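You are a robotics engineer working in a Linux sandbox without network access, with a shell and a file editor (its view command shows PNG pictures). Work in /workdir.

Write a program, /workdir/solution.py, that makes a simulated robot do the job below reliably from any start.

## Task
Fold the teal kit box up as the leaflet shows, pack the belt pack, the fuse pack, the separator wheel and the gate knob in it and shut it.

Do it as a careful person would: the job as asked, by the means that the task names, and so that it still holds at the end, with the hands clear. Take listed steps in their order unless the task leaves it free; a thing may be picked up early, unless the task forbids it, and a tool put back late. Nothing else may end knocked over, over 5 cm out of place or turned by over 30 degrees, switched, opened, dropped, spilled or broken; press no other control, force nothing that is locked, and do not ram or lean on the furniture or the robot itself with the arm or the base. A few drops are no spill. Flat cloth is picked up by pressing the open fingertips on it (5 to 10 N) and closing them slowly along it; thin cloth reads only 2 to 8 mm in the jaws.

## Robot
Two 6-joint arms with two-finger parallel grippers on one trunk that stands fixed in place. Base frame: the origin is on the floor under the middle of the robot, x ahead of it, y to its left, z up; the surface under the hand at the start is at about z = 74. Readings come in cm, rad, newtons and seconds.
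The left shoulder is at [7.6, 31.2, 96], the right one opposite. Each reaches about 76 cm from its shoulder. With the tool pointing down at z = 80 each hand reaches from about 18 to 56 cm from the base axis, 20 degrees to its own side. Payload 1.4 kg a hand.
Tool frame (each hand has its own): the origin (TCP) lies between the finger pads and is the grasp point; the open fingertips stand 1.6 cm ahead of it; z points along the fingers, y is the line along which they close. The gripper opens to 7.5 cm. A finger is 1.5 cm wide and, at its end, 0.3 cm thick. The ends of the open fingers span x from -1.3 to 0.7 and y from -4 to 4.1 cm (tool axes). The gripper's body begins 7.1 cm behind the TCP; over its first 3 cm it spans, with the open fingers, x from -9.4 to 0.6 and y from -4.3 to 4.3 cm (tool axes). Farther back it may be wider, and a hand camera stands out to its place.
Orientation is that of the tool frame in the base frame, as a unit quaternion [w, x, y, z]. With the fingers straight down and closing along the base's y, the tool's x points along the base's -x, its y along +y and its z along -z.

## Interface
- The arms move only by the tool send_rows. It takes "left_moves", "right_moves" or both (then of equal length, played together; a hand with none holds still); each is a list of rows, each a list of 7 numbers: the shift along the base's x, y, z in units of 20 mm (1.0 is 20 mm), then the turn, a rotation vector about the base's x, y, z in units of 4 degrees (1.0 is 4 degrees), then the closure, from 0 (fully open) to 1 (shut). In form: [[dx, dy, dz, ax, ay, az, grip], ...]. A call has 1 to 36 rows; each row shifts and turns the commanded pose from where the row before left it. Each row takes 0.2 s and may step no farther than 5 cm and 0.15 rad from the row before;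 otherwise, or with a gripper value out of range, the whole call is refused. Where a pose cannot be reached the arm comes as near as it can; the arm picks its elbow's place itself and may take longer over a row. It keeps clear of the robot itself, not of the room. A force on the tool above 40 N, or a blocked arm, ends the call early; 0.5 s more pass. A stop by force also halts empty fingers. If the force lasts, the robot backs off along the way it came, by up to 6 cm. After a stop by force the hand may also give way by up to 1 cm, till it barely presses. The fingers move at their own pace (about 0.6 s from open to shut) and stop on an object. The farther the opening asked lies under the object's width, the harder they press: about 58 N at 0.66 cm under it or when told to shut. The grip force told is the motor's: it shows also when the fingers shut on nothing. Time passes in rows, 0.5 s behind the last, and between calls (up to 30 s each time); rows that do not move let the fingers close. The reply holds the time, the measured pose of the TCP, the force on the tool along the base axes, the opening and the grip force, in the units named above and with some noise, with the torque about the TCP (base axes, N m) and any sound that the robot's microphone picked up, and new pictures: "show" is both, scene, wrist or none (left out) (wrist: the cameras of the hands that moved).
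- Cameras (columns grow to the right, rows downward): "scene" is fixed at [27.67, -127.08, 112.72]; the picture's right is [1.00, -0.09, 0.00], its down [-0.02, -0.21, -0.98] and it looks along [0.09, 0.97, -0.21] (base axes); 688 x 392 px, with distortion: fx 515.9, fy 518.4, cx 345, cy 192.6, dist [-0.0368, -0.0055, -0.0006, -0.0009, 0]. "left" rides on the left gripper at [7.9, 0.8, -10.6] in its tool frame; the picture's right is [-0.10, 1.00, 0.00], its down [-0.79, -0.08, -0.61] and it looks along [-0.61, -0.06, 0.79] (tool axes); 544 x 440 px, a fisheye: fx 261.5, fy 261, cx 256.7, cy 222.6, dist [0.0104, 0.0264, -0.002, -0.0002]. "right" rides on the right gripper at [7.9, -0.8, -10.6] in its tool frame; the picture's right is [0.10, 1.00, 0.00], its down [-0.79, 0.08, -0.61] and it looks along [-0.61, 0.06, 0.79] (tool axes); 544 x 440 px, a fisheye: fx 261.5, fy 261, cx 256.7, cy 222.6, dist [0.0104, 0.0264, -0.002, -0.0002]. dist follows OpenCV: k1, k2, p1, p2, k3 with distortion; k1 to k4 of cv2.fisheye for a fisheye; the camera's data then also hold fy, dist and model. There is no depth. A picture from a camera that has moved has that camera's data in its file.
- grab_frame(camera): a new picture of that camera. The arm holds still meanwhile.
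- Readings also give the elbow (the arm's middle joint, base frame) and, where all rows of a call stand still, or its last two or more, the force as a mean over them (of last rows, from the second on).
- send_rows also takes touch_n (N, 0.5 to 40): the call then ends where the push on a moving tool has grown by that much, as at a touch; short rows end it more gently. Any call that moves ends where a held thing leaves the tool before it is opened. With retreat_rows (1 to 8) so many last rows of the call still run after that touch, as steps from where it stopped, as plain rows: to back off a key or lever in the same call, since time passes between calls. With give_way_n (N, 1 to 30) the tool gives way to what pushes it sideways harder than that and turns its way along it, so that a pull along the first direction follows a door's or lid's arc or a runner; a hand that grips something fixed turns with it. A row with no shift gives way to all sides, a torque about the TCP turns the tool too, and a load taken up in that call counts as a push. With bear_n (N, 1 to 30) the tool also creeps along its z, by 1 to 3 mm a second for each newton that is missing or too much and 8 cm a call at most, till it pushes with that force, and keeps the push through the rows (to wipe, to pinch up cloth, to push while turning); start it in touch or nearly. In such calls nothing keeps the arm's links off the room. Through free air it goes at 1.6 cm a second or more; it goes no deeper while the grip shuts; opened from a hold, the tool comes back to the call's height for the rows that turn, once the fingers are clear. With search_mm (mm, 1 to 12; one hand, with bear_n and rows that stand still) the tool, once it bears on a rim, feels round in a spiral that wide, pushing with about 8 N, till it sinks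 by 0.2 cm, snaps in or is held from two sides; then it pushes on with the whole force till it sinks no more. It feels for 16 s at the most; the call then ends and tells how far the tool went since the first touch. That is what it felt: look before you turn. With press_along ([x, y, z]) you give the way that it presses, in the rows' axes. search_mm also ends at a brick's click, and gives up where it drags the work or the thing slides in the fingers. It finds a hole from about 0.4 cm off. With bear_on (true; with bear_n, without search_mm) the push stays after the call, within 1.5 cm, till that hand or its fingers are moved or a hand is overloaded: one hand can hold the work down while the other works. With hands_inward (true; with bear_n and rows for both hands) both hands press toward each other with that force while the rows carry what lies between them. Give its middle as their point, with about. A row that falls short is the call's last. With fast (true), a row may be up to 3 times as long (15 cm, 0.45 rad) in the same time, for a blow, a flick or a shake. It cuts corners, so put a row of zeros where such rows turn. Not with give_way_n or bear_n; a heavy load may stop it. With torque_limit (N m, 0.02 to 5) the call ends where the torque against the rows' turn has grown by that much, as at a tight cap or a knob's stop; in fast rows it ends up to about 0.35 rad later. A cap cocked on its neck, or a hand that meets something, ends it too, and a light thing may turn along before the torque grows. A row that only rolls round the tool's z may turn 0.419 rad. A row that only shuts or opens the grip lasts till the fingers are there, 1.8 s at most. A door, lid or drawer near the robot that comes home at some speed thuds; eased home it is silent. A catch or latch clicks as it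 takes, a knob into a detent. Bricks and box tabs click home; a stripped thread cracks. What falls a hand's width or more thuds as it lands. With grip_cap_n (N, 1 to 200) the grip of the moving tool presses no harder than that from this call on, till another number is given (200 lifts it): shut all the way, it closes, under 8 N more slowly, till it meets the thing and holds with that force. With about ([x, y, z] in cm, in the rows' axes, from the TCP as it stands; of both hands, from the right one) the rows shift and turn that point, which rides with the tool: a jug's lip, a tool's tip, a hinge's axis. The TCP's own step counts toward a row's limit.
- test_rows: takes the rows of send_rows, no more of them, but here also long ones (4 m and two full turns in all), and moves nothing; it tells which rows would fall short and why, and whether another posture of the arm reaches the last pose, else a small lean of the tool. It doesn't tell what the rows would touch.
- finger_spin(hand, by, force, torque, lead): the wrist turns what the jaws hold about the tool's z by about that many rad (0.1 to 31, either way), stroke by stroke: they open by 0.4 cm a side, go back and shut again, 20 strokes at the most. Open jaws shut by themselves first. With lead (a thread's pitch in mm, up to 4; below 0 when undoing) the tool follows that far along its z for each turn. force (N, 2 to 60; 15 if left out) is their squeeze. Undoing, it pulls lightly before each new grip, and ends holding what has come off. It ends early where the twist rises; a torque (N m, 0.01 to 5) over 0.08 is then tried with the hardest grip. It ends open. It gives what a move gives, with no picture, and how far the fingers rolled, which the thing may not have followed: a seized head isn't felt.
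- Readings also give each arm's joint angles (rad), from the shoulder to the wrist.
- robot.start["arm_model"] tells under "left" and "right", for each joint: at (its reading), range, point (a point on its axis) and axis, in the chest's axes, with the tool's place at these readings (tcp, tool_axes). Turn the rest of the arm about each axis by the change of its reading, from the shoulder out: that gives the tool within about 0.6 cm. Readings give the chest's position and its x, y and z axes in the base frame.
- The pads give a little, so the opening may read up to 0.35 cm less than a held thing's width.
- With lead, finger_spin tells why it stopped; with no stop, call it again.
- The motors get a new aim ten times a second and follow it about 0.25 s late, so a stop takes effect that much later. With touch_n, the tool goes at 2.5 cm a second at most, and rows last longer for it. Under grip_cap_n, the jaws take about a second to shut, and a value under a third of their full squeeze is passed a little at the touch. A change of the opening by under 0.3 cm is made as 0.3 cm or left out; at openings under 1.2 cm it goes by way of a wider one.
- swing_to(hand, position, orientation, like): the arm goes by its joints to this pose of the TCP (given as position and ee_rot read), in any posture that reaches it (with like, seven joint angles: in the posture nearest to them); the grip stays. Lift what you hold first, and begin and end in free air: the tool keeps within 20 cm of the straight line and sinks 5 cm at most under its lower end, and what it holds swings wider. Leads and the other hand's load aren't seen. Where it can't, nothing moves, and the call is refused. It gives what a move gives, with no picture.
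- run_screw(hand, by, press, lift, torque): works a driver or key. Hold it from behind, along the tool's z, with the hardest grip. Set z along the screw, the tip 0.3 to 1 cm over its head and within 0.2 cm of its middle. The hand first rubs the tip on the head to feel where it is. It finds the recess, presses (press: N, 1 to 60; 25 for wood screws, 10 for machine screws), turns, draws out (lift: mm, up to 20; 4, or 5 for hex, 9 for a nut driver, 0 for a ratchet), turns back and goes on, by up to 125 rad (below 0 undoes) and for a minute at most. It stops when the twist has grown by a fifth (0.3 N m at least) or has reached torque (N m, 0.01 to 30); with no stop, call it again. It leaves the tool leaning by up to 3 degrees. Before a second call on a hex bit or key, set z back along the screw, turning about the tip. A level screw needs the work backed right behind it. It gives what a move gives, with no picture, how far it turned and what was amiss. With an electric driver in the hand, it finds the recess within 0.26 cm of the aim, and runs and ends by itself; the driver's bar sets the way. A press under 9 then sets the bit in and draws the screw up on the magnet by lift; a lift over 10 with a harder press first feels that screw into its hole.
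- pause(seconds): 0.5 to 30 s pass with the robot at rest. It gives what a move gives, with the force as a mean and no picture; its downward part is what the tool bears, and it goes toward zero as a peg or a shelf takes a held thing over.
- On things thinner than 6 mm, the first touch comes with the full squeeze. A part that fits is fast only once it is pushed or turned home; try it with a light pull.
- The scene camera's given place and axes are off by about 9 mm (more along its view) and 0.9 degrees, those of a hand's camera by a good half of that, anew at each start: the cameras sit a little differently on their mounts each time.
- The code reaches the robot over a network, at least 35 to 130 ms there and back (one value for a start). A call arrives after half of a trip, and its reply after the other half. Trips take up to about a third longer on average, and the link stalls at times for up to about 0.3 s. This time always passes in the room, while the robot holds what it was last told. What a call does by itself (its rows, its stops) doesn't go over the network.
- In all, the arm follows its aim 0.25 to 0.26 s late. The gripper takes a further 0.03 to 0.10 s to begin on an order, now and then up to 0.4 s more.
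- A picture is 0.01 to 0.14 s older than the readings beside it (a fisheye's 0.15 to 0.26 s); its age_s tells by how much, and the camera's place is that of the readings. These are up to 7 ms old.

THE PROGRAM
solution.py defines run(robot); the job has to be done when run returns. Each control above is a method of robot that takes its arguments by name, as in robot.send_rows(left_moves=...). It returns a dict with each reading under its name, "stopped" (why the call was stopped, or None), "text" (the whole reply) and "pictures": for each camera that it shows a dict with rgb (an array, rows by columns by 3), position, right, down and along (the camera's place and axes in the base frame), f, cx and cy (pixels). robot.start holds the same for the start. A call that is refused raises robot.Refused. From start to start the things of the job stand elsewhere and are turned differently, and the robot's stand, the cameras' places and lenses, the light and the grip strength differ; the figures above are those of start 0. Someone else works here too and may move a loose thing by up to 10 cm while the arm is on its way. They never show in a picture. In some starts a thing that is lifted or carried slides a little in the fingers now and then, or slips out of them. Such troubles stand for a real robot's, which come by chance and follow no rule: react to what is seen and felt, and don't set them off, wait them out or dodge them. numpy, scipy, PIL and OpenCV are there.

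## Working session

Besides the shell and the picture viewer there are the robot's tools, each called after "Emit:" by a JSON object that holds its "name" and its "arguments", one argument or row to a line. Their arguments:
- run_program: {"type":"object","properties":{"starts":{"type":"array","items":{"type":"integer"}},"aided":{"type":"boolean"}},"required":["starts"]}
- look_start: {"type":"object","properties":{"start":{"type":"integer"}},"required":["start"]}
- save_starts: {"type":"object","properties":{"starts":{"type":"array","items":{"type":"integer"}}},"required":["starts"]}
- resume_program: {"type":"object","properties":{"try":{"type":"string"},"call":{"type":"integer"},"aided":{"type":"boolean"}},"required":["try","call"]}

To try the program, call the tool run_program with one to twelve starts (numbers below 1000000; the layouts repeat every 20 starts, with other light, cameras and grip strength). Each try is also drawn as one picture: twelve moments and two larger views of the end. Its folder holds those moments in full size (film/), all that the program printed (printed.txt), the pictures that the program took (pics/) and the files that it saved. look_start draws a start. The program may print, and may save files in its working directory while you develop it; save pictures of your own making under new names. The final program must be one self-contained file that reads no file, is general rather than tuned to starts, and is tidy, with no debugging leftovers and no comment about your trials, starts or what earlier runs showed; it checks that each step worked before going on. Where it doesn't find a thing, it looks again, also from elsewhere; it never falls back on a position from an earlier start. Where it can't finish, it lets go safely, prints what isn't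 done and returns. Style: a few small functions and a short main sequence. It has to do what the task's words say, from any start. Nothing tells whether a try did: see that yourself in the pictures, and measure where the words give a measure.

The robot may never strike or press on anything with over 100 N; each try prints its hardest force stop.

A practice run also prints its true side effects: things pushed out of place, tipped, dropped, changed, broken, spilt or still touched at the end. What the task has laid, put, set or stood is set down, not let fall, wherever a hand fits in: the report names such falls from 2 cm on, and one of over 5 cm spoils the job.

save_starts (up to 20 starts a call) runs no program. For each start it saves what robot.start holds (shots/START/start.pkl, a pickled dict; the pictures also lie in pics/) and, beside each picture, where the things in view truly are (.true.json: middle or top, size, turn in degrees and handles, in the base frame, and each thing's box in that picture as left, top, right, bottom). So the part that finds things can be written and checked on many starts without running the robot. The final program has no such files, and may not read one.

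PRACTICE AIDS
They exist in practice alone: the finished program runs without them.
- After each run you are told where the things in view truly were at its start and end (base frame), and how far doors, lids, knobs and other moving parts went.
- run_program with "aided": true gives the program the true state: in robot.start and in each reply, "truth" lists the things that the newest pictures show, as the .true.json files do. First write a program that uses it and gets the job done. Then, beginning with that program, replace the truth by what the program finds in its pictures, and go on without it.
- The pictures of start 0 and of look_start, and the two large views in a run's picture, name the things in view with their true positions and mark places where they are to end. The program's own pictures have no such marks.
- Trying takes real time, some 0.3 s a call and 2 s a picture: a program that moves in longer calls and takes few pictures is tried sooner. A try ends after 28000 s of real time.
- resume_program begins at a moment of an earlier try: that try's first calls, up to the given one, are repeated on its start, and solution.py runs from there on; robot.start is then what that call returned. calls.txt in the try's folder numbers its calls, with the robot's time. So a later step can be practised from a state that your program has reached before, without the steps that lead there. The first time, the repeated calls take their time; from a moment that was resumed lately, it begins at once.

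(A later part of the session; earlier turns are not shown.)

View /tmp/a.png

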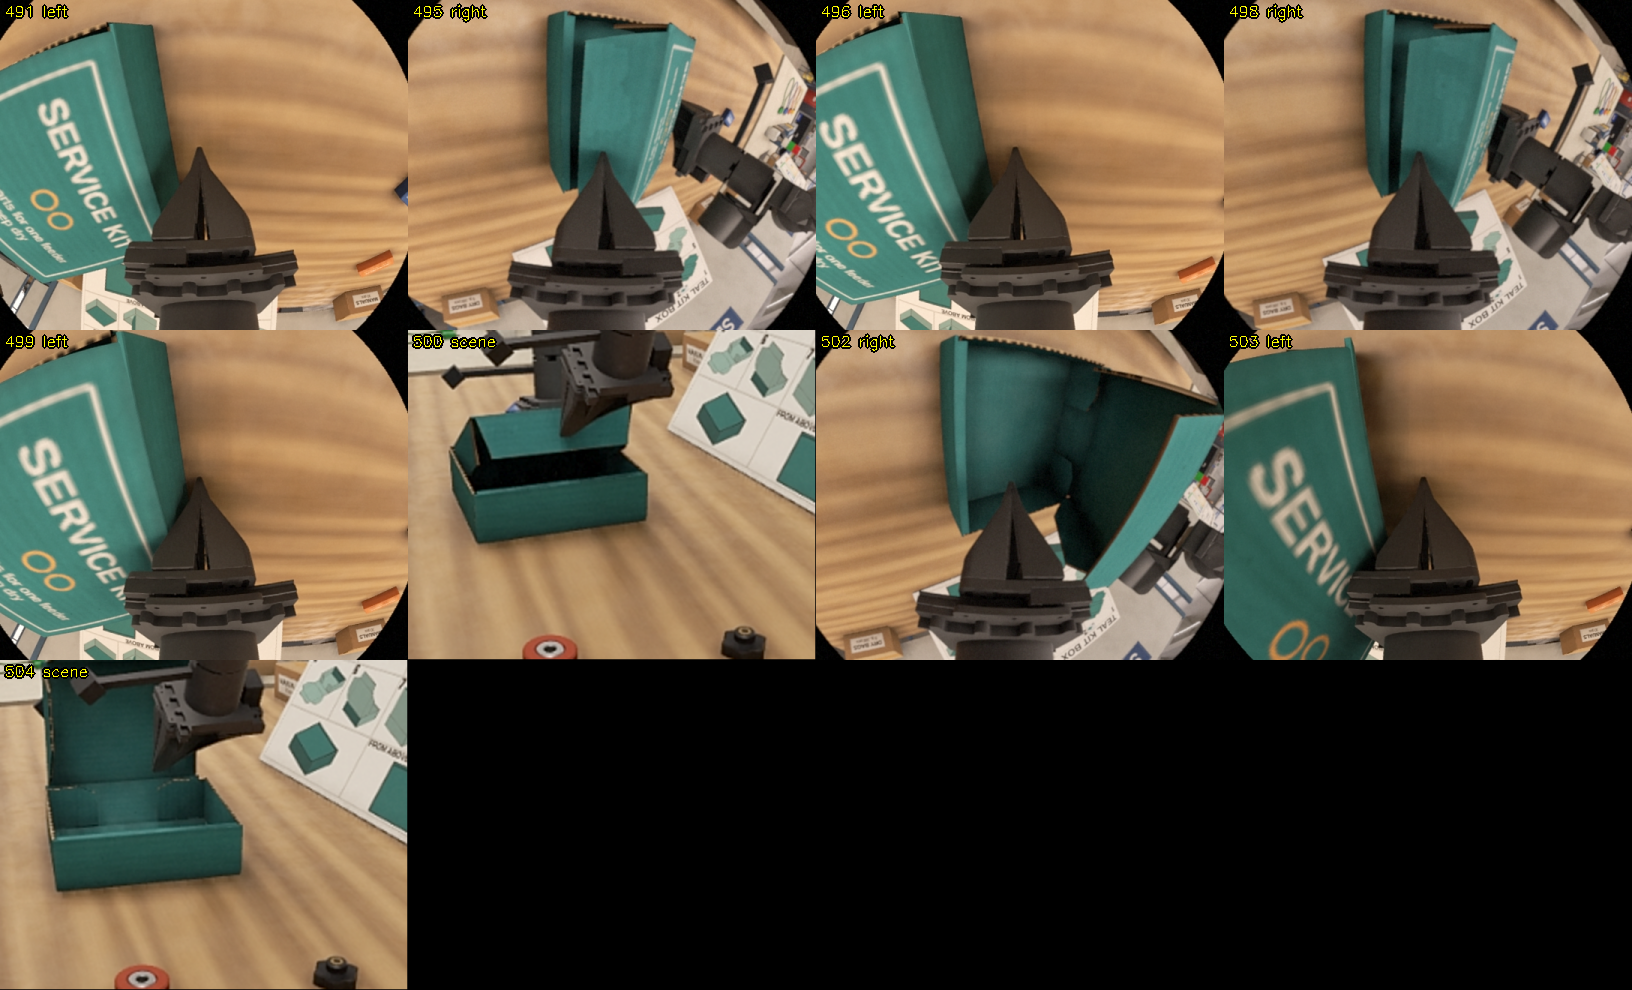

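```bash
cd /workdir/dev; ls -la; cat p1_geometry.py; cat p3_rig.py
```

```text
total 26916
drwxr-xr-x 2 agent agent     4096 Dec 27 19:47 .
drwxr-xr-x 7 agent agent     4096 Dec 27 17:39 ..
-rw-r--r-- 1 agent agent     4806 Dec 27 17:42 base.py
-rw-r--r-- 1 agent agent  2137256 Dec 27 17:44 calib.pkl
-rw-r--r-- 1 agent agent     1520 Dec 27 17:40 cam.py
-rw-r--r-- 1 agent agent     5566 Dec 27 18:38 dbg.py
-rwxr-xr-x 1 agent agent     3398 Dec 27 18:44 dry.py
-rw-r--r-- 1 agent agent     1323 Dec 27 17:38 e1.py
-rw-r--r-- 1 agent agent     1017 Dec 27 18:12 e10.py
-rw-r--r-- 1 agent agent     2729 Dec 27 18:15 e11.py
-rw-r--r-- 1 agent agent      532 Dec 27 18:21 e12.py
-rw-r--r-- 1 agent agent      852 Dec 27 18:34 e13.py
-rw-r--r-- 1 agent agent      201 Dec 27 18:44 e14.py
-rw-r--r-- 1 agent agent     1575 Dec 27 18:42 e15.py
-rw-r--r-- 1 agent agent     1978 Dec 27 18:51 e16.py
-rw-r--r-- 1 agent agent     2174 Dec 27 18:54 e17.py
-rw-r--r-- 1 agent agent     2236 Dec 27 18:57 e18.py
-rw-r--r-- 1 agent agent     1718 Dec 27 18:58 e19.py
-rw-r--r-- 1 agent agent     1260 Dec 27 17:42 e2.py
-rw-r--r-- 1 agent agent     1987 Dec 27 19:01 e20.py
-rw-r--r-- 1 agent agent     2224 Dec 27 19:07 e21.py
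-rw-r--r-- 1 agent agent     1643 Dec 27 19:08 e22.py
-rw-r--r-- 1 agent agent     3023 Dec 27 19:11 e23.py
-rw-r--r-- 1 agent agent     2142 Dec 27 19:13 e24.py
-rw-r--r-- 1 agent agent     2303 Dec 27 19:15 e25.py
-rw-r--r-- 1 agent agent     2600 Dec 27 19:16 e26.py
-rw-r--r-- 1 agent agent     2362 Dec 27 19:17 e27.py
-rw-r--r-- 1 agent agent      503 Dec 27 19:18 e28.py
-rw-r--r-- 1 agent agent      555 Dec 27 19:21 e29.py
-rw-r--r-- 1 agent agent      977 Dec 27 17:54 e3.py
-rw-r--r-- 1 agent agent      569 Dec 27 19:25 e30.py
-rw-r--r-- 1 agent agent     1582 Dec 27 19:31 e31.py
-rw-r--r-- 1 agent agent     1485 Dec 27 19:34 e32.py
-rw-r--r-- 1 agent agent     1691 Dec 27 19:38 e33.py
-rw-r--r-- 1 agent agent     3967 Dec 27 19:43 e34.py
-rw-r--r-- 1 agent agent     2427 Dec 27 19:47 e35.py
-rw-r--r-- 1 agent agent      855 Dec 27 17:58 e4.py
-rw-r--r-- 1 agent agent     1388 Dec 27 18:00 e5.py
-rw-r--r-- 1 agent agent      910 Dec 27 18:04 e6.py
-rw-r--r-- 1 agent agent      671 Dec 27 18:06 e7.py
-rw-r--r-- 1 agent agent     1644 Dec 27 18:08 e8.py
-rw-r--r-- 1 agent agent     2715 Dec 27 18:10 e9.py
-rw-r--r-- 1 agent agent     2074 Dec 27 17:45 errmodel.py
-rw-r--r-- 1 agent agent      818 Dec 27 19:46 film.py
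-rw-r--r-- 1 agent agent     4365 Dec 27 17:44 flatfit.py
-rw-r--r-- 1 agent agent      273 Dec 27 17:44 lg.py
-rw-r--r-- 1 agent agent     3756 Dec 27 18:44 lib.py
-rw-r--r-- 1 agent agent 25034528 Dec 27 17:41 median.npy
-rwxr-xr-x 1 agent agent      626 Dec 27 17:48 mk.py
-rw-r--r-- 1 agent agent      763 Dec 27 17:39 mont.py
-rw-r--r-- 1 agent agent     1376 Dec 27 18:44 opt.py
-rw-r--r-- 1 agent agent     3013 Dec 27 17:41 outline.py
-rw-r--r-- 1 agent agent     9956 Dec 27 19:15 p1_geometry.py
-rw-r--r-- 1 agent agent     9226 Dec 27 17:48 p2_belief.py
-rw-r--r-- 1 agent agent     7295 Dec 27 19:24 p3_rig.py
-rw-r--r-- 1 agent agent     6489 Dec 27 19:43 p4_fold.py
-rwxr-xr-x 1 agent agent      175 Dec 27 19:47 pr.sh
-rw-r--r-- 1 agent agent    52189 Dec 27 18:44 probe.pkl
-rw-r--r-- 1 agent agent      546 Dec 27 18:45 show.py
-rw-r--r-- 1 agent agent     1083 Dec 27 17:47 t1.py
-rw-r--r-- 1 agent agent     1499 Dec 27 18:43 t10.py
-rw-r--r-- 1 agent agent     1107 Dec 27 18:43 t11.py
-rw-r--r-- 1 agent agent      300 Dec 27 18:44 t12.py
-rw-r--r-- 1 agent agent      321 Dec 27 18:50 t13.py
-rw-r--r-- 1 agent agent      689 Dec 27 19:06 t14.py
-rw-r--r-- 1 agent agent      280 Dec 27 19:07 t15.py
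-rw-r--r-- 1 agent agent     1162 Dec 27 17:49 t2.py
-rw-r--r-- 1 agent agent      369 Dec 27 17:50 t3.py
-rw-r--r-- 1 agent agent      217 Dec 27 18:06 t4.py
-rw-r--r-- 1 agent agent     1226 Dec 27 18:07 t5.py
-rw-r--r-- 1 agent agent     2267 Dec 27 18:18 t6.py
-rw-r--r-- 1 agent agent      747 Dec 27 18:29 t7.py
-rw-r--r-- 1 agent agent     1414 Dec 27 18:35 t8.py
-rw-r--r-- 1 agent agent      948 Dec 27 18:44 t9.py
-rw-r--r-- 1 agent agent      750 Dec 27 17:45 tips.py
-rw-r--r-- 1 agent agent     1569 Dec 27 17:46 tips2.py
import re

import cv2
import numpy as np
from scipy.ndimage import map_coordinates
from scipy.spatial.transform import Rotation

HANDS = ("left", "right")
TABLE = 74.0  # height of the bench; lengths are in cm and angles in degrees throughout
CARD = 0.15  # half the card's thickness


class Failed(Exception):
    """A step that could not be done."""


# ---------------------------------------------------------------- poses (4 x 4 matrices)

X, Y, Z = np.eye(3)


def turn(axis, deg, at=(0, 0, 0)):
    """Rotation about the unit vector `axis` through the point `at`."""
    k = np.array([[0, -axis[2], axis[1]], [axis[2], 0, -axis[0]], [-axis[1], axis[0], 0]])
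    a = np.radians(deg)
    t = np.eye(4)
    t[:3, :3] += np.sin(a) * k + (1 - np.cos(a)) * k @ k
    t[:3, 3] = at - t[:3, :3] @ at
    return t


def shift(*v):
    t = np.eye(4)
    t[:3, 3] = np.hstack(v)
    return t


def twist(v):
    """Pose from a shift and a rotation vector."""
    angle = np.linalg.norm(v[3:])
    return shift(v[:3]) @ turn(v[3:] / max(angle, 1e-12), angle)


def frame(position, axes):
    t = shift(position)
    t[:3, :3] = Rotation.from_matrix(np.array(axes, float).T).as_matrix()
    return t


def apply(t, points):
    return np.asarray(points, float) @ t[:3, :3].T + t[:3, 3]


def between(a, b):
    """Shift and rotation vector that lead from pose a to pose b."""
    return np.r_[b[:3, 3] - a[:3, 3], Rotation.from_matrix(b[:3, :3] @ a[:3, :3].T).as_rotvec(degrees=True)]


def moved(a, step):
    b = twist(np.r_[0, 0, 0, step[3:]]) @ a
    b[:3, 3] = a[:3, 3] + step[:3]
    return b


inv = np.linalg.inv


def unit(v):
    return v / np.maximum(np.linalg.norm(v, axis=-1, keepdims=True), 1e-9)


# ---------------------------------------------------------------- the arms

JOINTS = [0, 1, 3, 4, 5, 6]
# What the readings may be off by: joint zeros, sag per N m, the arm's foot, the camera's mount.
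ARM_ERRORS = np.r_[1, 2, 2, 3, 2, 2, 0.1, 0.15, 0.6, 1, 0.8, 0.5, 0.4, 0.4, 0.8, 0.1, 0.55, 0.55, 0.55, 0.6, 0.6, 0.6]
JOINT_SPRINGS = np.array([5, 5, 5, 0.175, 0.175, 0.175])  # N m for each degree that a joint is off its aim
LINK_MASSES = np.array([1.47, 0.98, 0.47, 0.4, 0.6])


class Arm:
    def __init__(self, start, hand):
        model, chest = start["arm_model"][hand], np.array(start["chest position"])
        self.zero = np.degrees(model["at"])[JOINTS]
        self.limits = np.degrees(model["range"])[JOINTS]
        self.points = np.array(model["point"])[JOINTS] + chest
        self.axes = unit(np.array(model["axis"])[JOINTS])
        self.tool = frame(model["tcp"] + chest, model["tool_axes"])

    def chain(self, q):
        """Tool pose, joint places and joint axes as the robot reads them at the joint angles q."""
        t, points, axes = np.eye(4), [], []
        for axis, point, change in zip(self.axes, self.points, q - self.zero):
            points.append(apply(t, point))
            axes.append(t[:3, :3] @ axis)
            t = t @ turn(axis, change, point)
        return t @ self.tool, np.array(points), np.array(axes)

    def error(self, q, errors):
        """The transform from the tool's read pose to its true one."""
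        tool, points, axes = self.chain(q)
        weights = np.vstack([(points[1:5] + points[2:]) / 2, apply(tool, (-3.5, 0, -9))])
        torque = [0.098 * LINK_MASSES[j:] @ np.cross(weights[j:] - points[j + 1], -Z) @ axes[j + 1] for j in range(4)]
        true = self.chain(q + errors[:6] + np.r_[0, errors[6:10] * torque, 0])[0]
        foot = shift(self.points[0])
        return foot @ twist(errors[10:16]) @ inv(foot) @ true @ inv(tool)

    def lead(self, q, force):
        """The transform by which the aim has to lead the tool for it to push with this force."""
        tool, points, axes = self.chain(q)
        torque = np.cross(axes, apply(tool, (0, 0, 1.5)) - points) @ force / 100
        return self.chain(q + torque / JOINT_SPRINGS)[0] @ inv(tool)

    def solve(self, pose, q):
        """Joint angles near q for a read pose, and how far they miss it."""
        for _ in range(30):
            tool, points, axes = self.chain(q)
            miss = between(tool, pose) * [1, 1, 1, 0.3, 0.3, 0.3]
            if np.linalg.norm(miss) < 0.02:
                break
            jacobian = np.vstack([np.radians(np.cross(axes, tool[:3, 3] - points).T), 0.3 * axes.T])
            step = np.linalg.solve(jacobian.T @ jacobian + 2e-4 * np.eye(6), jacobian.T @ miss)
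            q = np.clip(q + step * min(1, 30 / np.abs(step).max()), *self.limits.T)
        return q, np.linalg.norm(miss)


# ---------------------------------------------------------------- the box
# Box frame: origin in the middle of the floor, x toward the far side wall, y toward the lid.

def both_halves(half):
    return half + [(-x, y) for x, y in half[::-1]]


def box_panels():
    """Each panel's parent, a point on its crease, the crease's axis and its outline in the flat blank."""
    panels = {
        "floor": (None, None, None, both_halves([(9.65, -8.17), (9.65, 8.17)])),
        "front": ("floor", (0, -8.17, 0), -X, both_halves([(9.65, -13.66), (9.65, -8.17)])),
        "rim": ("front", (0, -13.66, 0), -X, both_halves([(9.4, -14.34), (9.4, -13.66)])),
        "inner": ("rim", (0, -14.34, 0), -X, both_halves([(9.1, -19.6), (9.4, -14.34)])),
        "back": ("floor", (0, 8.17, 0), X, both_halves([(9.6, 8.17), (9.6, 13.66)])),
        "lid": ("back", (0, 13.66, 0), X, both_halves([(9.24, 13.66), (9.24, 28.96)])),
        "flap": ("lid", (0, 28.96, 0), X, both_halves([(8.7, 28.96), (7.5, 33.55)])),
    }
    side = [(9.65, -7.8), (15.15, -7.8), (15.15, 7.8), (9.65, 7.8)]
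    ear = [(9.95, 7.8), (14.96, 7.8), (14.96, 11.78), (14, 13.75), (9.95, 13.75)]
    wing = [(9.24, 14.2), (10.6, 14.8), (11.9, 16), (12.96, 17.6), (13.86, 19.5), (13.86, 26.4), (9.24, 28.25)]
    for name, s in (("near", -1), ("far", 1)):
        panels[name + " side"] = ("floor", (9.65 * s, 0, 0), -s * Y, [(s * x, y) for x, y in side][::s])
        panels[name + " wing"] = ("lid", (9.24 * s, 0, 0), -s * Y, [(s * x, y) for x, y in wing][::s])
        for end, e in (("front", -1), ("back", 1)):
            outline = [(s * x, e * y) for x, y in ear][::s * e]
            panels[f"{name} {end} ear"] = (name + " side", (0, 7.8 * e, 0), e * X, outline)
    return panels


PANELS = box_panels()
CREASES = list(PANELS)[1:]


def panel_poses(angles):
    """For each panel, the transform from the flat blank to the box frame."""
    poses = {"floor": np.eye(4)}
    for name in CREASES:
        parent, at, axis, _ = PANELS[name]
        poses[name] = poses[parent] @ turn(axis, angles.get(name, 0), at)
    return poses


def edge_samples():
    """Points along all panel edges, with outward normals, panel numbers and whether the edge is a cut one."""
    rows = []
    for number, (_, _, _, outline) in enumerate(PANELS.values()):
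        for a, b in zip(np.array(outline), np.roll(outline, -1, 0)):
            length, along = np.linalg.norm(b - a), unit(b - a)
            for t in np.arange(0.35, length - 0.25, 0.5):
                p, normal = a + t * along, np.array([along[1], -along[0]])
                joined = any(cv2.pointPolygonTest(np.float32(o[3]), tuple(p + 0.03 * normal), False) > 0
                             for o in PANELS.values())
                rows.append([*p, 0, *normal, 0, number, not joined])
    rows = np.array(rows)
    return rows[:, :3], rows[:, 3:6], rows[:, 6].astype(int), rows[:, 7] > 0


EDGE_POINTS, EDGE_NORMALS, EDGE_PANEL, EDGE_CUT = edge_samples()


def first_hit(poses, eye, points):
    """Where the rays from eye through points first meet the card, in units of the way to the points."""
    nearest = np.full(len(points), np.inf)
    for name, pose in poses.items():
        back = inv(pose)
        e, p = apply(back, eye), apply(back, points)
        t = e[2] / (e[2] - p[:, 2] + 1e-12)
        hit = (e + t[:, None] * (p - e))[:, :2]
        corners = np.array(PANELS[name][3])
        normals = (np.roll(corners, -1, 0) - corners)[:, ::-1] * [1, -1]
        inside = (hit @ normals.T < (corners * normals).sum(1)).all(1) & (t > 0)
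        nearest[inside] = np.minimum(nearest, t)[inside]
    return nearest


# ---------------------------------------------------------------- pictures

def project(picture, points):
    """Pixels of points given in the camera's frame."""
    k = picture["dist"]
    r = np.hypot(points[..., 0], points[..., 1]) + 1e-9
    a = np.arctan2(r, points[..., 2])
    if picture["model"] == "fisheye":
        radius = a * np.polyval([k[3], k[2], k[1], k[0], 1], np.minimum(a, 1.6) ** 2)
    else:
        a = np.tan(np.minimum(a, 1.0))
        radius = a * np.polyval([k[4], k[1], k[0], 1], a ** 2)
    return points[..., :2] * (radius / r)[..., None] * [picture["f"], picture["fy"]] + [picture["cx"], picture["cy"]]


def sample(image, pixels):
    return map_coordinates(image, [pixels[..., 1], pixels[..., 0]], order=1)


def tealness(rgb):
    rgb = cv2.GaussianBlur(rgb.astype(np.float32), (0, 0), 0.6)
    return (rgb[..., 1] - rgb[..., 0]) / (rgb.sum(-1) + 30)


def fingertip_pixels(images):
    """The two open fingertips, from several pictures of one hand camera: only the fingers stay dark in all."""
    value = cv2.GaussianBlur(np.max([image.max(-1) for image in images], 0).astype(np.float32), (0, 0), 0.6)
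    level = (np.percentile(value[240:330, 100:420], 15) + np.percentile(value[120:200, 120:400], 10)) / 2
    dark = cv2.resize(value, None, fx=4, fy=4, interpolation=cv2.INTER_CUBIC) < level
    labels = cv2.connectedComponents(dark[:1200].astype(np.uint8))[1]
    tips = []
    for left in (440, 1160):
        strip = labels[:, left:left + 480]
        rows, columns = np.nonzero(strip == np.bincount(strip[1040:1160].ravel(), minlength=2)[1:].argmax() + 1)
        top = rows < rows.min() + 12
        tips.append([columns[top].mean() + left, rows[top].mean()])
    return (np.array(tips) - 1.5) / 4


# ---------------------------------------------------------------- moving and looking

TIP = np.array([0.3, 0, 1.6])  # the end of the shut fingers, in the tool frame
OPEN, SHUT = 0.0, 1.0


def hand_at(tip, yaw=0, lean=(0, 0)):
    """Tool pose with the fingers' end at `tip`. At yaw 0 the camera is toward -x; the wrist leans toward `lean`."""
    tilt = twist(np.r_[0, 0, 0, -lean[1], lean[0], 0])
    return shift(tip) @ tilt @ turn(Z, yaw) @ turn(Y, 180) @ shift(-TIP)


def finger_at(tip, yaw, lean, side, gap=7.5):
    """As hand_at, for the end of one open finger: the one on this side (+1 or -1) along the tool's y."""
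    return hand_at(tip, yaw, lean) @ shift(0, -side * (gap / 2 + 0.15), 0)


class Rig:
    """The robot, moved in true coordinates."""

    def __init__(self, robot):
        self.robot, self.now = robot, robot.start
        self.belief = Belief(robot.start)
        self.aim = {hand: read_pose(self.now, hand) for hand in HANDS}
        self.goal = dict(self.aim)
        self.push = {hand: np.zeros(3) for hand in HANDS}
        self.grip = {hand: float(np.clip(1 - self.now[hand + "_grip_width"] / 7.5, 0, 1)) for hand in HANDS}

    @property
    def box(self):
        return self.belief.box()

    def pose(self, hand):
        """Where the tool truly is."""
        return self.belief.error(hand, read_joints(self.now, hand)) @ read_pose(self.now, hand)

    def tip(self, hand, side=0):
        """Where the fingers' end is, or that of the finger on one side, in the box frame."""
        return apply(inv(self.box) @ self.pose(hand), TIP + side * (self.now[hand + "_grip_width"] / 2 + 0.15) * Y)

    def aims(self, hand, poses, pushes):
        """What to tell the arm for the tool to be at these true poses and to push with these forces."""
        arm, q, aims = self.belief.arms[hand], read_joints(self.now, hand), []
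        for pose, push in zip(poses, pushes):
            for _ in range(2):
                q, miss = arm.solve(inv(self.belief.error(hand, q)) @ pose, q)
            if miss > 0.1 or q[2] < 32:
                raise Failed(f"a place is out of the {hand} arm's reach")
            aims.append(arm.lead(q, push) @ inv(self.belief.error(hand, q)) @ pose)
        return aims

    def move(self, paths, speed=10, grip=None, push=None, carrying=False, **options):
        """Takes hands through lists of true poses in step, at `speed` cm/s. Tells whether they got through.

        `grip` and `push` give a hand's closure and force: one for all of its poses, or one for each.
        """
        ends = {hand: [pose @ shift(TIP) for pose in [self.goal[hand], *path]] for hand, path in paths.items()}
        steps = {hand: np.array([between(a, b) for a, b in zip(way, way[1:])]) for hand, way in ends.items()}
        pushes = {hand: np.vstack([self.push[hand], np.broadcast_to((push or {}).get(hand, 0), (len(path), 3))])
                  for hand, path in paths.items()}
        cm, deg = 0.2 * speed, min(0.6 * speed + 2, 7)
        counts = np.max([np.linalg.norm(steps[hand][:, :3], axis=1) / cm + np.linalg.norm(np.diff(pushes[hand], axis=0), axis=1) / 2.5
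                         for hand in paths] + [np.linalg.norm(step[:, 3:], axis=1) / deg for step in steps.values()], 0)
        legs = [(leg, (i + 1) / n) for leg, n in enumerate(np.ceil(counts + 1e-6).astype(int)) for i in range(n)]
        rows = {}
        for hand, path in paths.items():
            poses = [moved(ends[hand][leg], t * steps[hand][leg]) @ shift(-TIP) for leg, t in legs]
            forces = [(1 - t) * pushes[hand][leg] + t * pushes[hand][leg + 1] for leg, t in legs]
            grips = np.broadcast_to((grip or {}).get(hand, self.grip[hand]), len(path))
            rows[hand] = list(zip(self.aims(hand, poses, forces), poses, forces, [grips[leg] for leg, _ in legs]))
        first = 0
        while first < len(legs):
            if self.send({hand: rows[hand][first:first + 36] for hand in rows}, **options):
                first += 36
            elif "held thing left" in self.now["text"] and not carrying:  # card slid along the jaws
                first += int(re.search(r"row (\d+)", self.now["text"])[1])
            else:
                return False
        return True

    def send(self, rows, **options):
        moves = {hand + "_moves": [[*(between(a[0], b[0]) / [2, 2, 2, 4, 4, 4]).tolist(), float(b[3])]
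                                   for a, b in zip([[self.aim[hand]]] + way, way)] for hand, way in rows.items()}
        self.now = self.robot.send_rows(**moves, **options)
        through = not self.now["stopped"] and "row " not in self.now["text"]
        for hand in HANDS:
            if hand in rows:
                here = read_pose(self.now, hand), self.pose(hand), np.zeros(3), rows[hand][-1][3]
                self.aim[hand], self.goal[hand], self.push[hand], self.grip[hand] = rows[hand][-1] if through else here
            elif not through:  # a stop also takes the other arm's aim back to where it is
                text, step = self.now["text"], between(read_pose(self.now, hand), self.aim[hand]) / [2, 2, 2, 4, 4, 4]
                self.now = self.robot.send_rows(**{hand + "_moves": [[*(step / 6).tolist(), float(self.grip[hand])]] * 6})
                self.now["text"] = text
        return through

    def go(self, hand, *poses, grip=None, push=(0, 0, 0), **options):
        """Takes one hand through poses, with forces, in the box frame."""
        return self.move({hand: [self.box @ pose for pose in poses]}, grip=None if grip is None else {hand: grip},
                         push={hand: np.array(push) @ self.box[:3, :3].T}, **options)

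    def view(self, hand):
        return View(hand, self.robot.grab_frame(camera=hand)["pictures"][hand], self.now)

    def look(self, hand, widths=(30, 20, 14, 9, 6, 4, 3)):
        return self.belief.see(self.view(hand), widths)

    def press(self, hand, pose, force):
        """Presses down at a pose that just touches, with at least so many newtons."""
        push = 0.4 * force
        for _ in range(4):
            self.go(hand, shift(0, 0, -0.2) @ pose, push=-push * Z, speed=4)
            lacking = force - self.now[hand + "_force"][2]
            if lacking < 1:
                break
            push += min(0.7 * lacking + 1, 6)

    def settle(self):
        self.now = self.robot.pause(seconds=0.5)


def survey(rig):
    """Finds the blank, and calibrates both arms on it."""
    belief, views = rig.belief, {hand: [] for hand in HANDS}
    stations = [((36, 22, 94), -20, (0, 0)), ((40, 14, 90), -80, (0, 15)), ((42, 12, 88), 10, (-15, 20)),
                ((34, 14, 88), -45, (10, 20))]
    for (x, y, z), yaw, (ahead, out) in stations:
        rig.move({hand: [hand_at((x, s * y - 3, z), s * yaw, (ahead, s * out))] for hand, s in zip(HANDS, (1, -1))},
                 speed=15)
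        rig.settle()
        for hand in HANDS:
            views[hand].append(rig.view(hand))
    for hand in HANDS:
        belief.see_fingertips(views[hand])
    every = views["right"] + views["left"]
    first = next((view for view in every if find_blank(belief, view)), None)
    if first is None:
        raise Failed("the flat box was not found")
    for view in every:
        if view is not first:
            belief.see(view, WIDE_SEARCH)
```

```bash
cd /workdir/dev; cat p2_belief.py; cat p4_fold.py
```

```text
# ---------------------------------------------------------------- what is known of arms and box

ARM_PART = {hand: slice(22 * i, 22 * i + 22) for i, hand in enumerate(HANDS)}
BOX_PART, CREASE_PART, PLAY_PART = slice(44, 47), slice(47, 47 + len(CREASES)), slice(-6, None)
PLAY = np.r_[0.08, 0.08, 0.08, 0.2, 0.2, 0.2]  # what a single picture's pose is off by, beyond the arm's errors
WIDE_SEARCH = (40, 30, 20, 14, 9, 6, 4, 3)
SEEN_TIPS = np.array([[0.55, -3.85, 1.35], [0.55, 3.85, 1.35]])  # in the tool frame


class View:
    """A hand camera's picture with the arm's readings."""

    def __init__(self, hand, picture, readings):
        self.hand, self.picture = hand, picture
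        self.q = read_joints(readings, hand)
        self.tool = read_pose(readings, hand)
        self.camera = frame(picture["position"], [picture[axis] for axis in ("right", "down", "along")])
        self.teal = tealness(picture["rgb"])
        self.value = cv2.GaussianBlur(picture["rgb"].max(-1).astype(np.float32), (0, 0), 0.6)


def read_joints(readings, hand):
    return np.degrees(readings[hand + "_joint angles"])[JOINTS]


def read_pose(readings, hand):
    return frame(readings[hand + "_position"], Rotation.from_quat(np.roll(readings[hand + "_ee_rot"], -1)).as_matrix().T)


class Belief:
    """A Kalman filter over both arms' errors, the box's place and its crease angles, fed with edges in pictures."""

    def __init__(self, start):
        self.arms = {hand: Arm(start, hand) for hand in HANDS}
        spread = np.r_[ARM_ERRORS, ARM_ERRORS, 3, 3, 5, np.full(len(CREASES), 0.1), PLAY]
        self.x, self.cov = np.zeros(len(spread)), np.diag(spread ** 2)

    def box(self, x=None):
        bx, by, yaw = (self.x if x is None else x)[BOX_PART]
        return shift(bx, by, TABLE + CARD) @ turn(Z, yaw)

    def angles(self, x=None):
        return dict(zip(CREASES, (self.x if x is None else x)[CREASE_PART]))

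    def error(self, hand, q, x=None):
        return self.arms[hand].error(q, (self.x if x is None else x)[ARM_PART[hand]])

    def camera(self, view, x=None):
        x = self.x if x is None else x
        return self.error(view.hand, view.q, x) @ view.camera @ twist(x[ARM_PART[view.hand]][16:]) @ twist(x[PLAY_PART])

    def loosen(self, cm, deg):
        """The box may have moved by about so much."""
        self.cov[BOX_PART, BOX_PART] += np.diag([cm, cm, deg]) ** 2

    def expect(self, crease, angle, spread):
        self.reset(CREASE_PART.start + CREASES.index(crease), angle, spread)

    def reset(self, i, mean, spread):
        self.x[i], self.cov[i], self.cov[:, i] = mean, 0, 0
        self.cov[i, i] = spread ** 2

    def jacobian(self, function, x, indices):
        value = function(x)
        jacobian = np.zeros(value.shape + x.shape)
        for i in indices:
            nudged = x.copy()
            nudged[i] += 1e-3
            jacobian[..., i] = (function(nudged) - value) * 1e3
        return value, jacobian

    def solve(self, x, jacobian, residual, weight):
        """One Gauss-Newton step from x: the new mean and covariance."""
        prior = inv(self.cov)
        cov = inv(prior + jacobian.T @ (jacobian * weight[:, None]))
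        return x + cov @ (jacobian.T @ (weight * residual) + prior @ (self.x - x)), cov

    def see_fingertips(self, views):
        """Fixes where the camera sits on its hand."""
        view, part = views[0], ARM_PART[views[0].hand]
        tips = fingertip_pixels([v.picture["rgb"] for v in views]).ravel()
        mount = np.mean([inv(v.tool) @ v.camera for v in views], 0)
        x = self.x
        for _ in range(3):
            pixels, jacobian = self.jacobian(
                lambda s: project(view.picture, apply(inv(mount @ twist(s[part][16:])), SEEN_TIPS)).ravel(),
                x, range(part.start + 16, part.stop))
            x, cov = self.solve(x, jacobian, tips - pixels, np.full(4, 0.4 ** -2))
        self.x, self.cov = x, cov

    def outline(self, view, x):
        """The points of the box's outline that the camera should see: their places in the blank and panel numbers."""
        poses = panel_poses(self.angles(x))
        stack = np.array(list(poses.values()))[EDGE_PANEL]
        eye = (inv(self.box(x)) @ self.camera(view, x))[:3, 3]
        points = np.einsum("nij,nj->ni", stack[:, :3, :3], EDGE_POINTS) + stack[:, :3, 3]
        normals, faces = np.einsum("nij,nj->ni", stack[:, :3, :3], EDGE_NORMALS), stack[:, :3, 2]
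        outward = np.cross(np.cross(faces, normals), points - eye)
        outward = unit(outward * np.sign((outward * normals).sum(1))[:, None])
        face = np.sign((outward * faces).sum(1))[:, None] * CARD
        free = np.isinf(first_hit(poses, eye, points + 0.4 * outward))
        free &= np.isinf(first_hit(poses, eye, points + 0.15 * outward))
        return (EDGE_POINTS + face * Z)[free], EDGE_PANEL[free], (points + face * faces)[free], outward[free]

    def fit(self, view, widths):
        """Fits the box's outline to a picture, searching so many pixels far in turn. Changes nothing."""
        for i, spread in enumerate(PLAY):
            self.reset(i - 6, 0, spread)
        x, everything = self.x.copy(), np.arange(len(self.x))
        for width in widths:
            flat, panel, points, outward = self.outline(view, x)
            to_camera = inv(self.camera(view, x)) @ self.box(x)
            pixels = project(view.picture, apply(to_camera, points))
            normals = unit(project(view.picture, apply(to_camera, points + 0.05 * outward)) - pixels)
            offset, found, expected = find_edges(view, pixels, normals, width)
            flat, panel, normals = np.c_[flat, np.ones(len(flat))][found], panel[found], normals[found]
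            targets = (pixels[found] * normals).sum(1) + offset[found]

            def places(s):
                return inv(self.camera(view, s)) @ self.box(s) @ np.array(list(panel_poses(self.angles(s)).values()))

            poses, changes = self.jacobian(places, x, np.r_[everything[ARM_PART[view.hand]], everything[44:]])

            def across(p):
                return (project(view.picture, np.einsum("nij,nj->ni", p[panel, :3], flat)) * normals).sum(1)

            now = across(poses)
            jacobian = np.array([(across(poses + 1e-3 * changes[..., i]) - now) * 1e3 for i in everything]).T
            start, scale = x, max(0.7, width / 5)
            for _ in range(4):
                residual = targets - now - jacobian @ (x - start)
                x, cov = self.solve(x, jacobian, residual, 0.5 / (scale ** 2 + residual ** 2))
        return x, cov, int((np.abs(residual) < 1.2).sum()), int(expected.sum())

    def see(self, view, widths=(20, 14, 9, 6, 4, 3)):
        x, cov, matched, expected = self.fit(view, widths)
        if matched > 25:
            self.x, self.cov = x, cov
        return matched, expected


def find_edges(view, pixels, normals, width):
    """Along each normal: the offset of the teal card's edge, whether one was found and whether one was due."""
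    steps = np.arange(-width - 3, width + 3.1, 0.5)
    line = pixels[:, None] + normals[:, None] * steps[:, None]
    teal, value = sample(view.teal, line), sample(view.value, line)
    drop = teal[:, 4:-8] - teal[:, 8:-4]
    steps, rows = steps[6:-6], np.arange(len(line))
    score = drop * ((teal[:, :-12] > 0.05) & (teal[:, 12:] < -0.03) & (value[:, 12:] > 70))
    best = (score * np.exp(-(steps / width) ** 2)).argmax(1).clip(1, len(steps) - 2)
    a, b, c = (drop[rows, best + i] for i in (-1, 0, 1))
    offset = steps[best] + 0.5 * np.clip(0.5 * (a - c) / np.minimum(a - 2 * b + c, -1e-6), -1, 1)
    return offset, score[rows, best] > 0.05, value.min(1) > 70


def blank_guesses(belief, view):
    """The places at which the flat blank, either way round, best covers the teal that a view shows on the bench."""
    gx, gy = np.meshgrid(np.arange(0, 90.0), np.arange(-60, 60.0), indexing="ij")
    grid = np.stack([gx, gy, np.full_like(gx, TABLE)], -1)
    teal = sample(view.teal, project(view.picture, apply(inv(belief.camera(view)), grid)))
    evidence = np.float32(teal > 0.06) - np.float32(teal < -0.06)
    guesses = []
    for yaw in range(-90, 270, 3):
        stencil = np.zeros((73, 73), np.float32)
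        for *_, outline in PANELS.values():
            corners = apply(turn(Z, yaw), np.c_[outline, np.zeros(len(outline))])[:, 1::-1] + 36
            cv2.fillPoly(stencil, [np.int32(corners.round())], 1)
        score = cv2.filter2D(evidence, -1, stencil, borderType=cv2.BORDER_CONSTANT)
        guesses.append((score.max(), gx.flat[score.argmax()], gy.flat[score.argmax()], yaw))
    return [max(guesses[:60])[1:], max(guesses[60:])[1:]]


def find_blank(belief, view):
    """Finds the flat blank in a view, knowing nothing of its place. Tells whether it did."""
    fits = []
    for guess in blank_guesses(belief, view):
        for i, mean, spread in zip(range(BOX_PART.start, BOX_PART.stop), guess, (10, 10, 15)):
            belief.reset(i, mean, spread)
        fits.append(belief.fit(view, WIDE_SEARCH))
    x, cov, matched, expected = max(fits, key=lambda f: f[2])
    if matched > max(120, 0.75 * expected):
        belief.x, belief.cov = x, cov
        return True
    return False


# ---------------------------------------------------------------- folding

OUTWARD = {"left": 1, "right": -1}  # each hand's own side, along y
OTHER = {"left": "right", "right": "left"}


def park(rig, *hands):
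    """Takes hands up and out to their own sides, one after the other."""
    for hand in hands:
        s, pose = OUTWARD[hand], rig.goal[hand]
        up = shift(0, 0, max(0, TABLE + 7 - apply(pose, TIP)[2])) @ pose
        aside = shift(0, 8 * s * (s * pose[1, 3] < 12), 0) @ up
        rig.move({hand: [up, aside, hand_at((34, 26 * s, 84), -60 * s, (0, 15 * s))]}, speed=12)


def enter(rig, hand, pose, grip):
    """Brings a hand from its own side to just above a pose."""
    up = shift(0, 0, 7 - apply(pose, TIP)[2]) @ pose
    rig.go(hand, shift(0, 8 * OUTWARD[hand], 0) @ up, up, grip=grip, speed=12)


def hold(rig, hand, pose, force=20):
    """Holds the card down with the shut fingers."""
    rig.go(hand, shift(0, 0, 0.8) @ pose)
    rig.press(hand, pose, force)


class Flap:
    """A panel beside a flat one: where on its crease it is worked on, by which hand, and how the other one holds."""

    def __init__(self, crease, hand, spot, out, length, lean, holder, aside=22):
        self.crease, self.hand, self.length, self.lean, self.holder = crease, hand, length, lean, holder
        self.aside = aside
        self.spot, self.out = np.r_[spot, 0.0], np.r_[out, 0.0]
        self.yaw = -90 * OUTWARD[hand] * abs(out[0])
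        self.side = int(np.sign(hand_at((0, 0, 0), self.yaw)[:3, 1] @ self.out))

    def at(self, x, z, gap=7.5, lean=0):
        """The outer finger's end x outside the crease and z above it."""
        aside = self.aside * OUTWARD[self.hand] * abs(self.out[0]) * Y
        return finger_at(self.spot + x * self.out + z * Z, self.yaw, (aside + (self.lean + lean) * self.out)[:2], self.side, gap)

    def finger(self, rig):
        """Where the outer finger's end is: how far outside the crease, and how far above it."""
        tip = rig.tip(self.hand, self.side) - self.spot
        return np.array([tip @ self.out, tip[2]])


def polar(radius, angle):
    return radius * np.array([np.cos(np.radians(angle)), np.sin(np.radians(angle))])


def lift_edge(rig, flap):
    """Leans a fingertip on a flat panel's edge and draws it up by friction, so that it stays ajar."""
    hand, length = flap.hand, flap.length
    rig.go(hand, flap.at(length + 1.3, 0.8), grip=OPEN)
    rig.press(hand, flap.at(length + 1.3, -CARD), 11)
    note(rig, "down", [hand], side=flap.side)
    down, pressed = rig.push[hand][2] * Z, flap.at(length, -CARD - 0.2)
    flap.spot[2] = np.clip(flap.finger(rig)[1] + 0.35, -0.4, 0.5)
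    rig.go(hand, pressed, flap.at(*polar(length, 9)), push=[down - 9 * flap.out, -9 * flap.out], speed=1.5)
    note(rig, "edge", [hand], side=flap.side)
    off = flap.finger(rig)[0] - length
    if abs(off) > 1.5:
        return False
    flap.spot += off * flap.out
    rig.go(hand, *[flap.at(*polar(length, a)) for a in (22, 35, 48)], push=-9 * flap.out, speed=3)
    note(rig, "lifted", [hand], side=flap.side, cam=hand)
    up = flap.finger(rig)[0] > polar(length, 48)[0] - 2.2
    rig.go(hand, flap.at(*polar(length, 35)), flap.at(length + 0.7, 2.2), speed=4)
    return up


def bend_over(rig, flap, angle):
    """Pushes a panel that stands ajar over to `angle`, holds it there a while and lets it spring back."""
    hand, length, height = flap.hand, flap.length, flap.length - 2
    rig.go(hand, flap.at(length + 0.7, 2.2), flap.at(length + 0.7, 0.4), grip=OPEN, speed=5)
    rig.go(hand, *[flap.at(*polar(length, a) - (0, 1.6)) for a in (25, 40, 55)], push=-4 * flap.out, speed=4)
    rig.go(hand, flap.at(0.5, height, 6, 4), flap.at(-0.6, height, 4.5, 8), grip=[0.2, 0.4], push=-4 * flap.out, speed=4)
    x = height / np.tan(np.radians(min(angle, 128)))
    for push in 4, 6, 8:
        rig.go(hand, flap.at(x, height, 3, 10), grip=0.6, push=-push * flap.out, speed=4)
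        note(rig, "over", [hand], side=flap.side, cam=hand)
        if flap.finger(rig)[0] < x + 0.5:
            break
    if angle > 128:
        normal = polar(1, angle + 94)
        bent = flap.at(*polar(length - 1.7, angle + 4) - 0.25 * normal, 3, 10)
        rig.go(hand, bent, bent, push=np.outer((3.5, 8), normal[0] * flap.out + normal[1] * Z), speed=4)
    rig.now = rig.robot.pause(seconds=8)
    note(rig, "bent", [hand], side=flap.side, cam=hand)
    rig.go(hand, flap.at(x, height, 3, 10), flap.at(3, height + 0.6, 3), flap.at(3, length + 1.5, 3), speed=6)


def fold(rig, flap, angle):
    helper = OTHER[flap.hand]
    first = "right" if flap.spot[1] < 10 else "left"
    for hand in first, OTHER[first]:
        enter(rig, hand, *((flap.holder, SHUT) if hand == helper else (flap.at(flap.length + 1, 0), OPEN)))
        if hand == helper:
            hold(rig, helper, flap.holder)
    note(rig, "held", [helper])
    if lift_edge(rig, flap):
        bend_over(rig, flap, angle)
    rig.belief.expect(flap.crease, 0.64 * (angle - 13), 10)
    rig.belief.loosen(0.4, 1)
    rig.look(flap.hand)
    compare(rig, flap.crease)
    park(rig, OTHER[first], first)


def drag(rig, x, y, yaw):
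    """Slides the flat blank along the bench under both hands."""
    spots = {"left": hand_at((0, 19, CARD), -20, (0, 15)), "right": hand_at((0, -1.5, CARD), 20, (0, -12))}
    rig.move({hand: [rig.box @ shift(0, 0, z) @ spots[hand] for z in (8, 1)] for hand in HANDS}, grip=dict.fromkeys(HANDS, SHUT))
    for hand in HANDS:
        rig.press(hand, spots[hand], 8)
    held = np.array([rig.tip(hand)[:2] @ (1, 1j) for hand in HANDS])
    place, goal = rig.belief.x[BOX_PART], np.array([x, y, yaw])
    aim = place.copy()
    for _ in range(3):
        way = np.linspace(aim, aim + goal - place, 4)[1:]
        aim = way[-1]
        rig.move({hand: [shift(*p[:2], TABLE + CARD - 0.3) @ turn(Z, p[2]) @ spots[hand] for p in way] for hand in HANDS}, speed=5, push=dict(rig.push))
        tips = np.array([apply(rig.pose(hand), TIP)[:2] @ (1, 1j) for hand in HANDS])
        angle = np.angle(np.diff(tips) / np.diff(held))[0]
        middle = tips.mean() - held.mean() * np.exp(1j * angle)
        place[:] = middle.real, middle.imag, np.degrees(angle)
        print("   drag", place)
        if np.abs((goal - place) / (0.5, 0.7, 2)).max() < 1:
            break
    rig.move({hand: [shift(0, 0, z) @ rig.pose(hand) for z in (1, 10)] for hand in HANDS})
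    rig.belief.loosen(2, 5)
    for hand in HANDS:
        rig.look(hand, WIDE_SEARCH)
```

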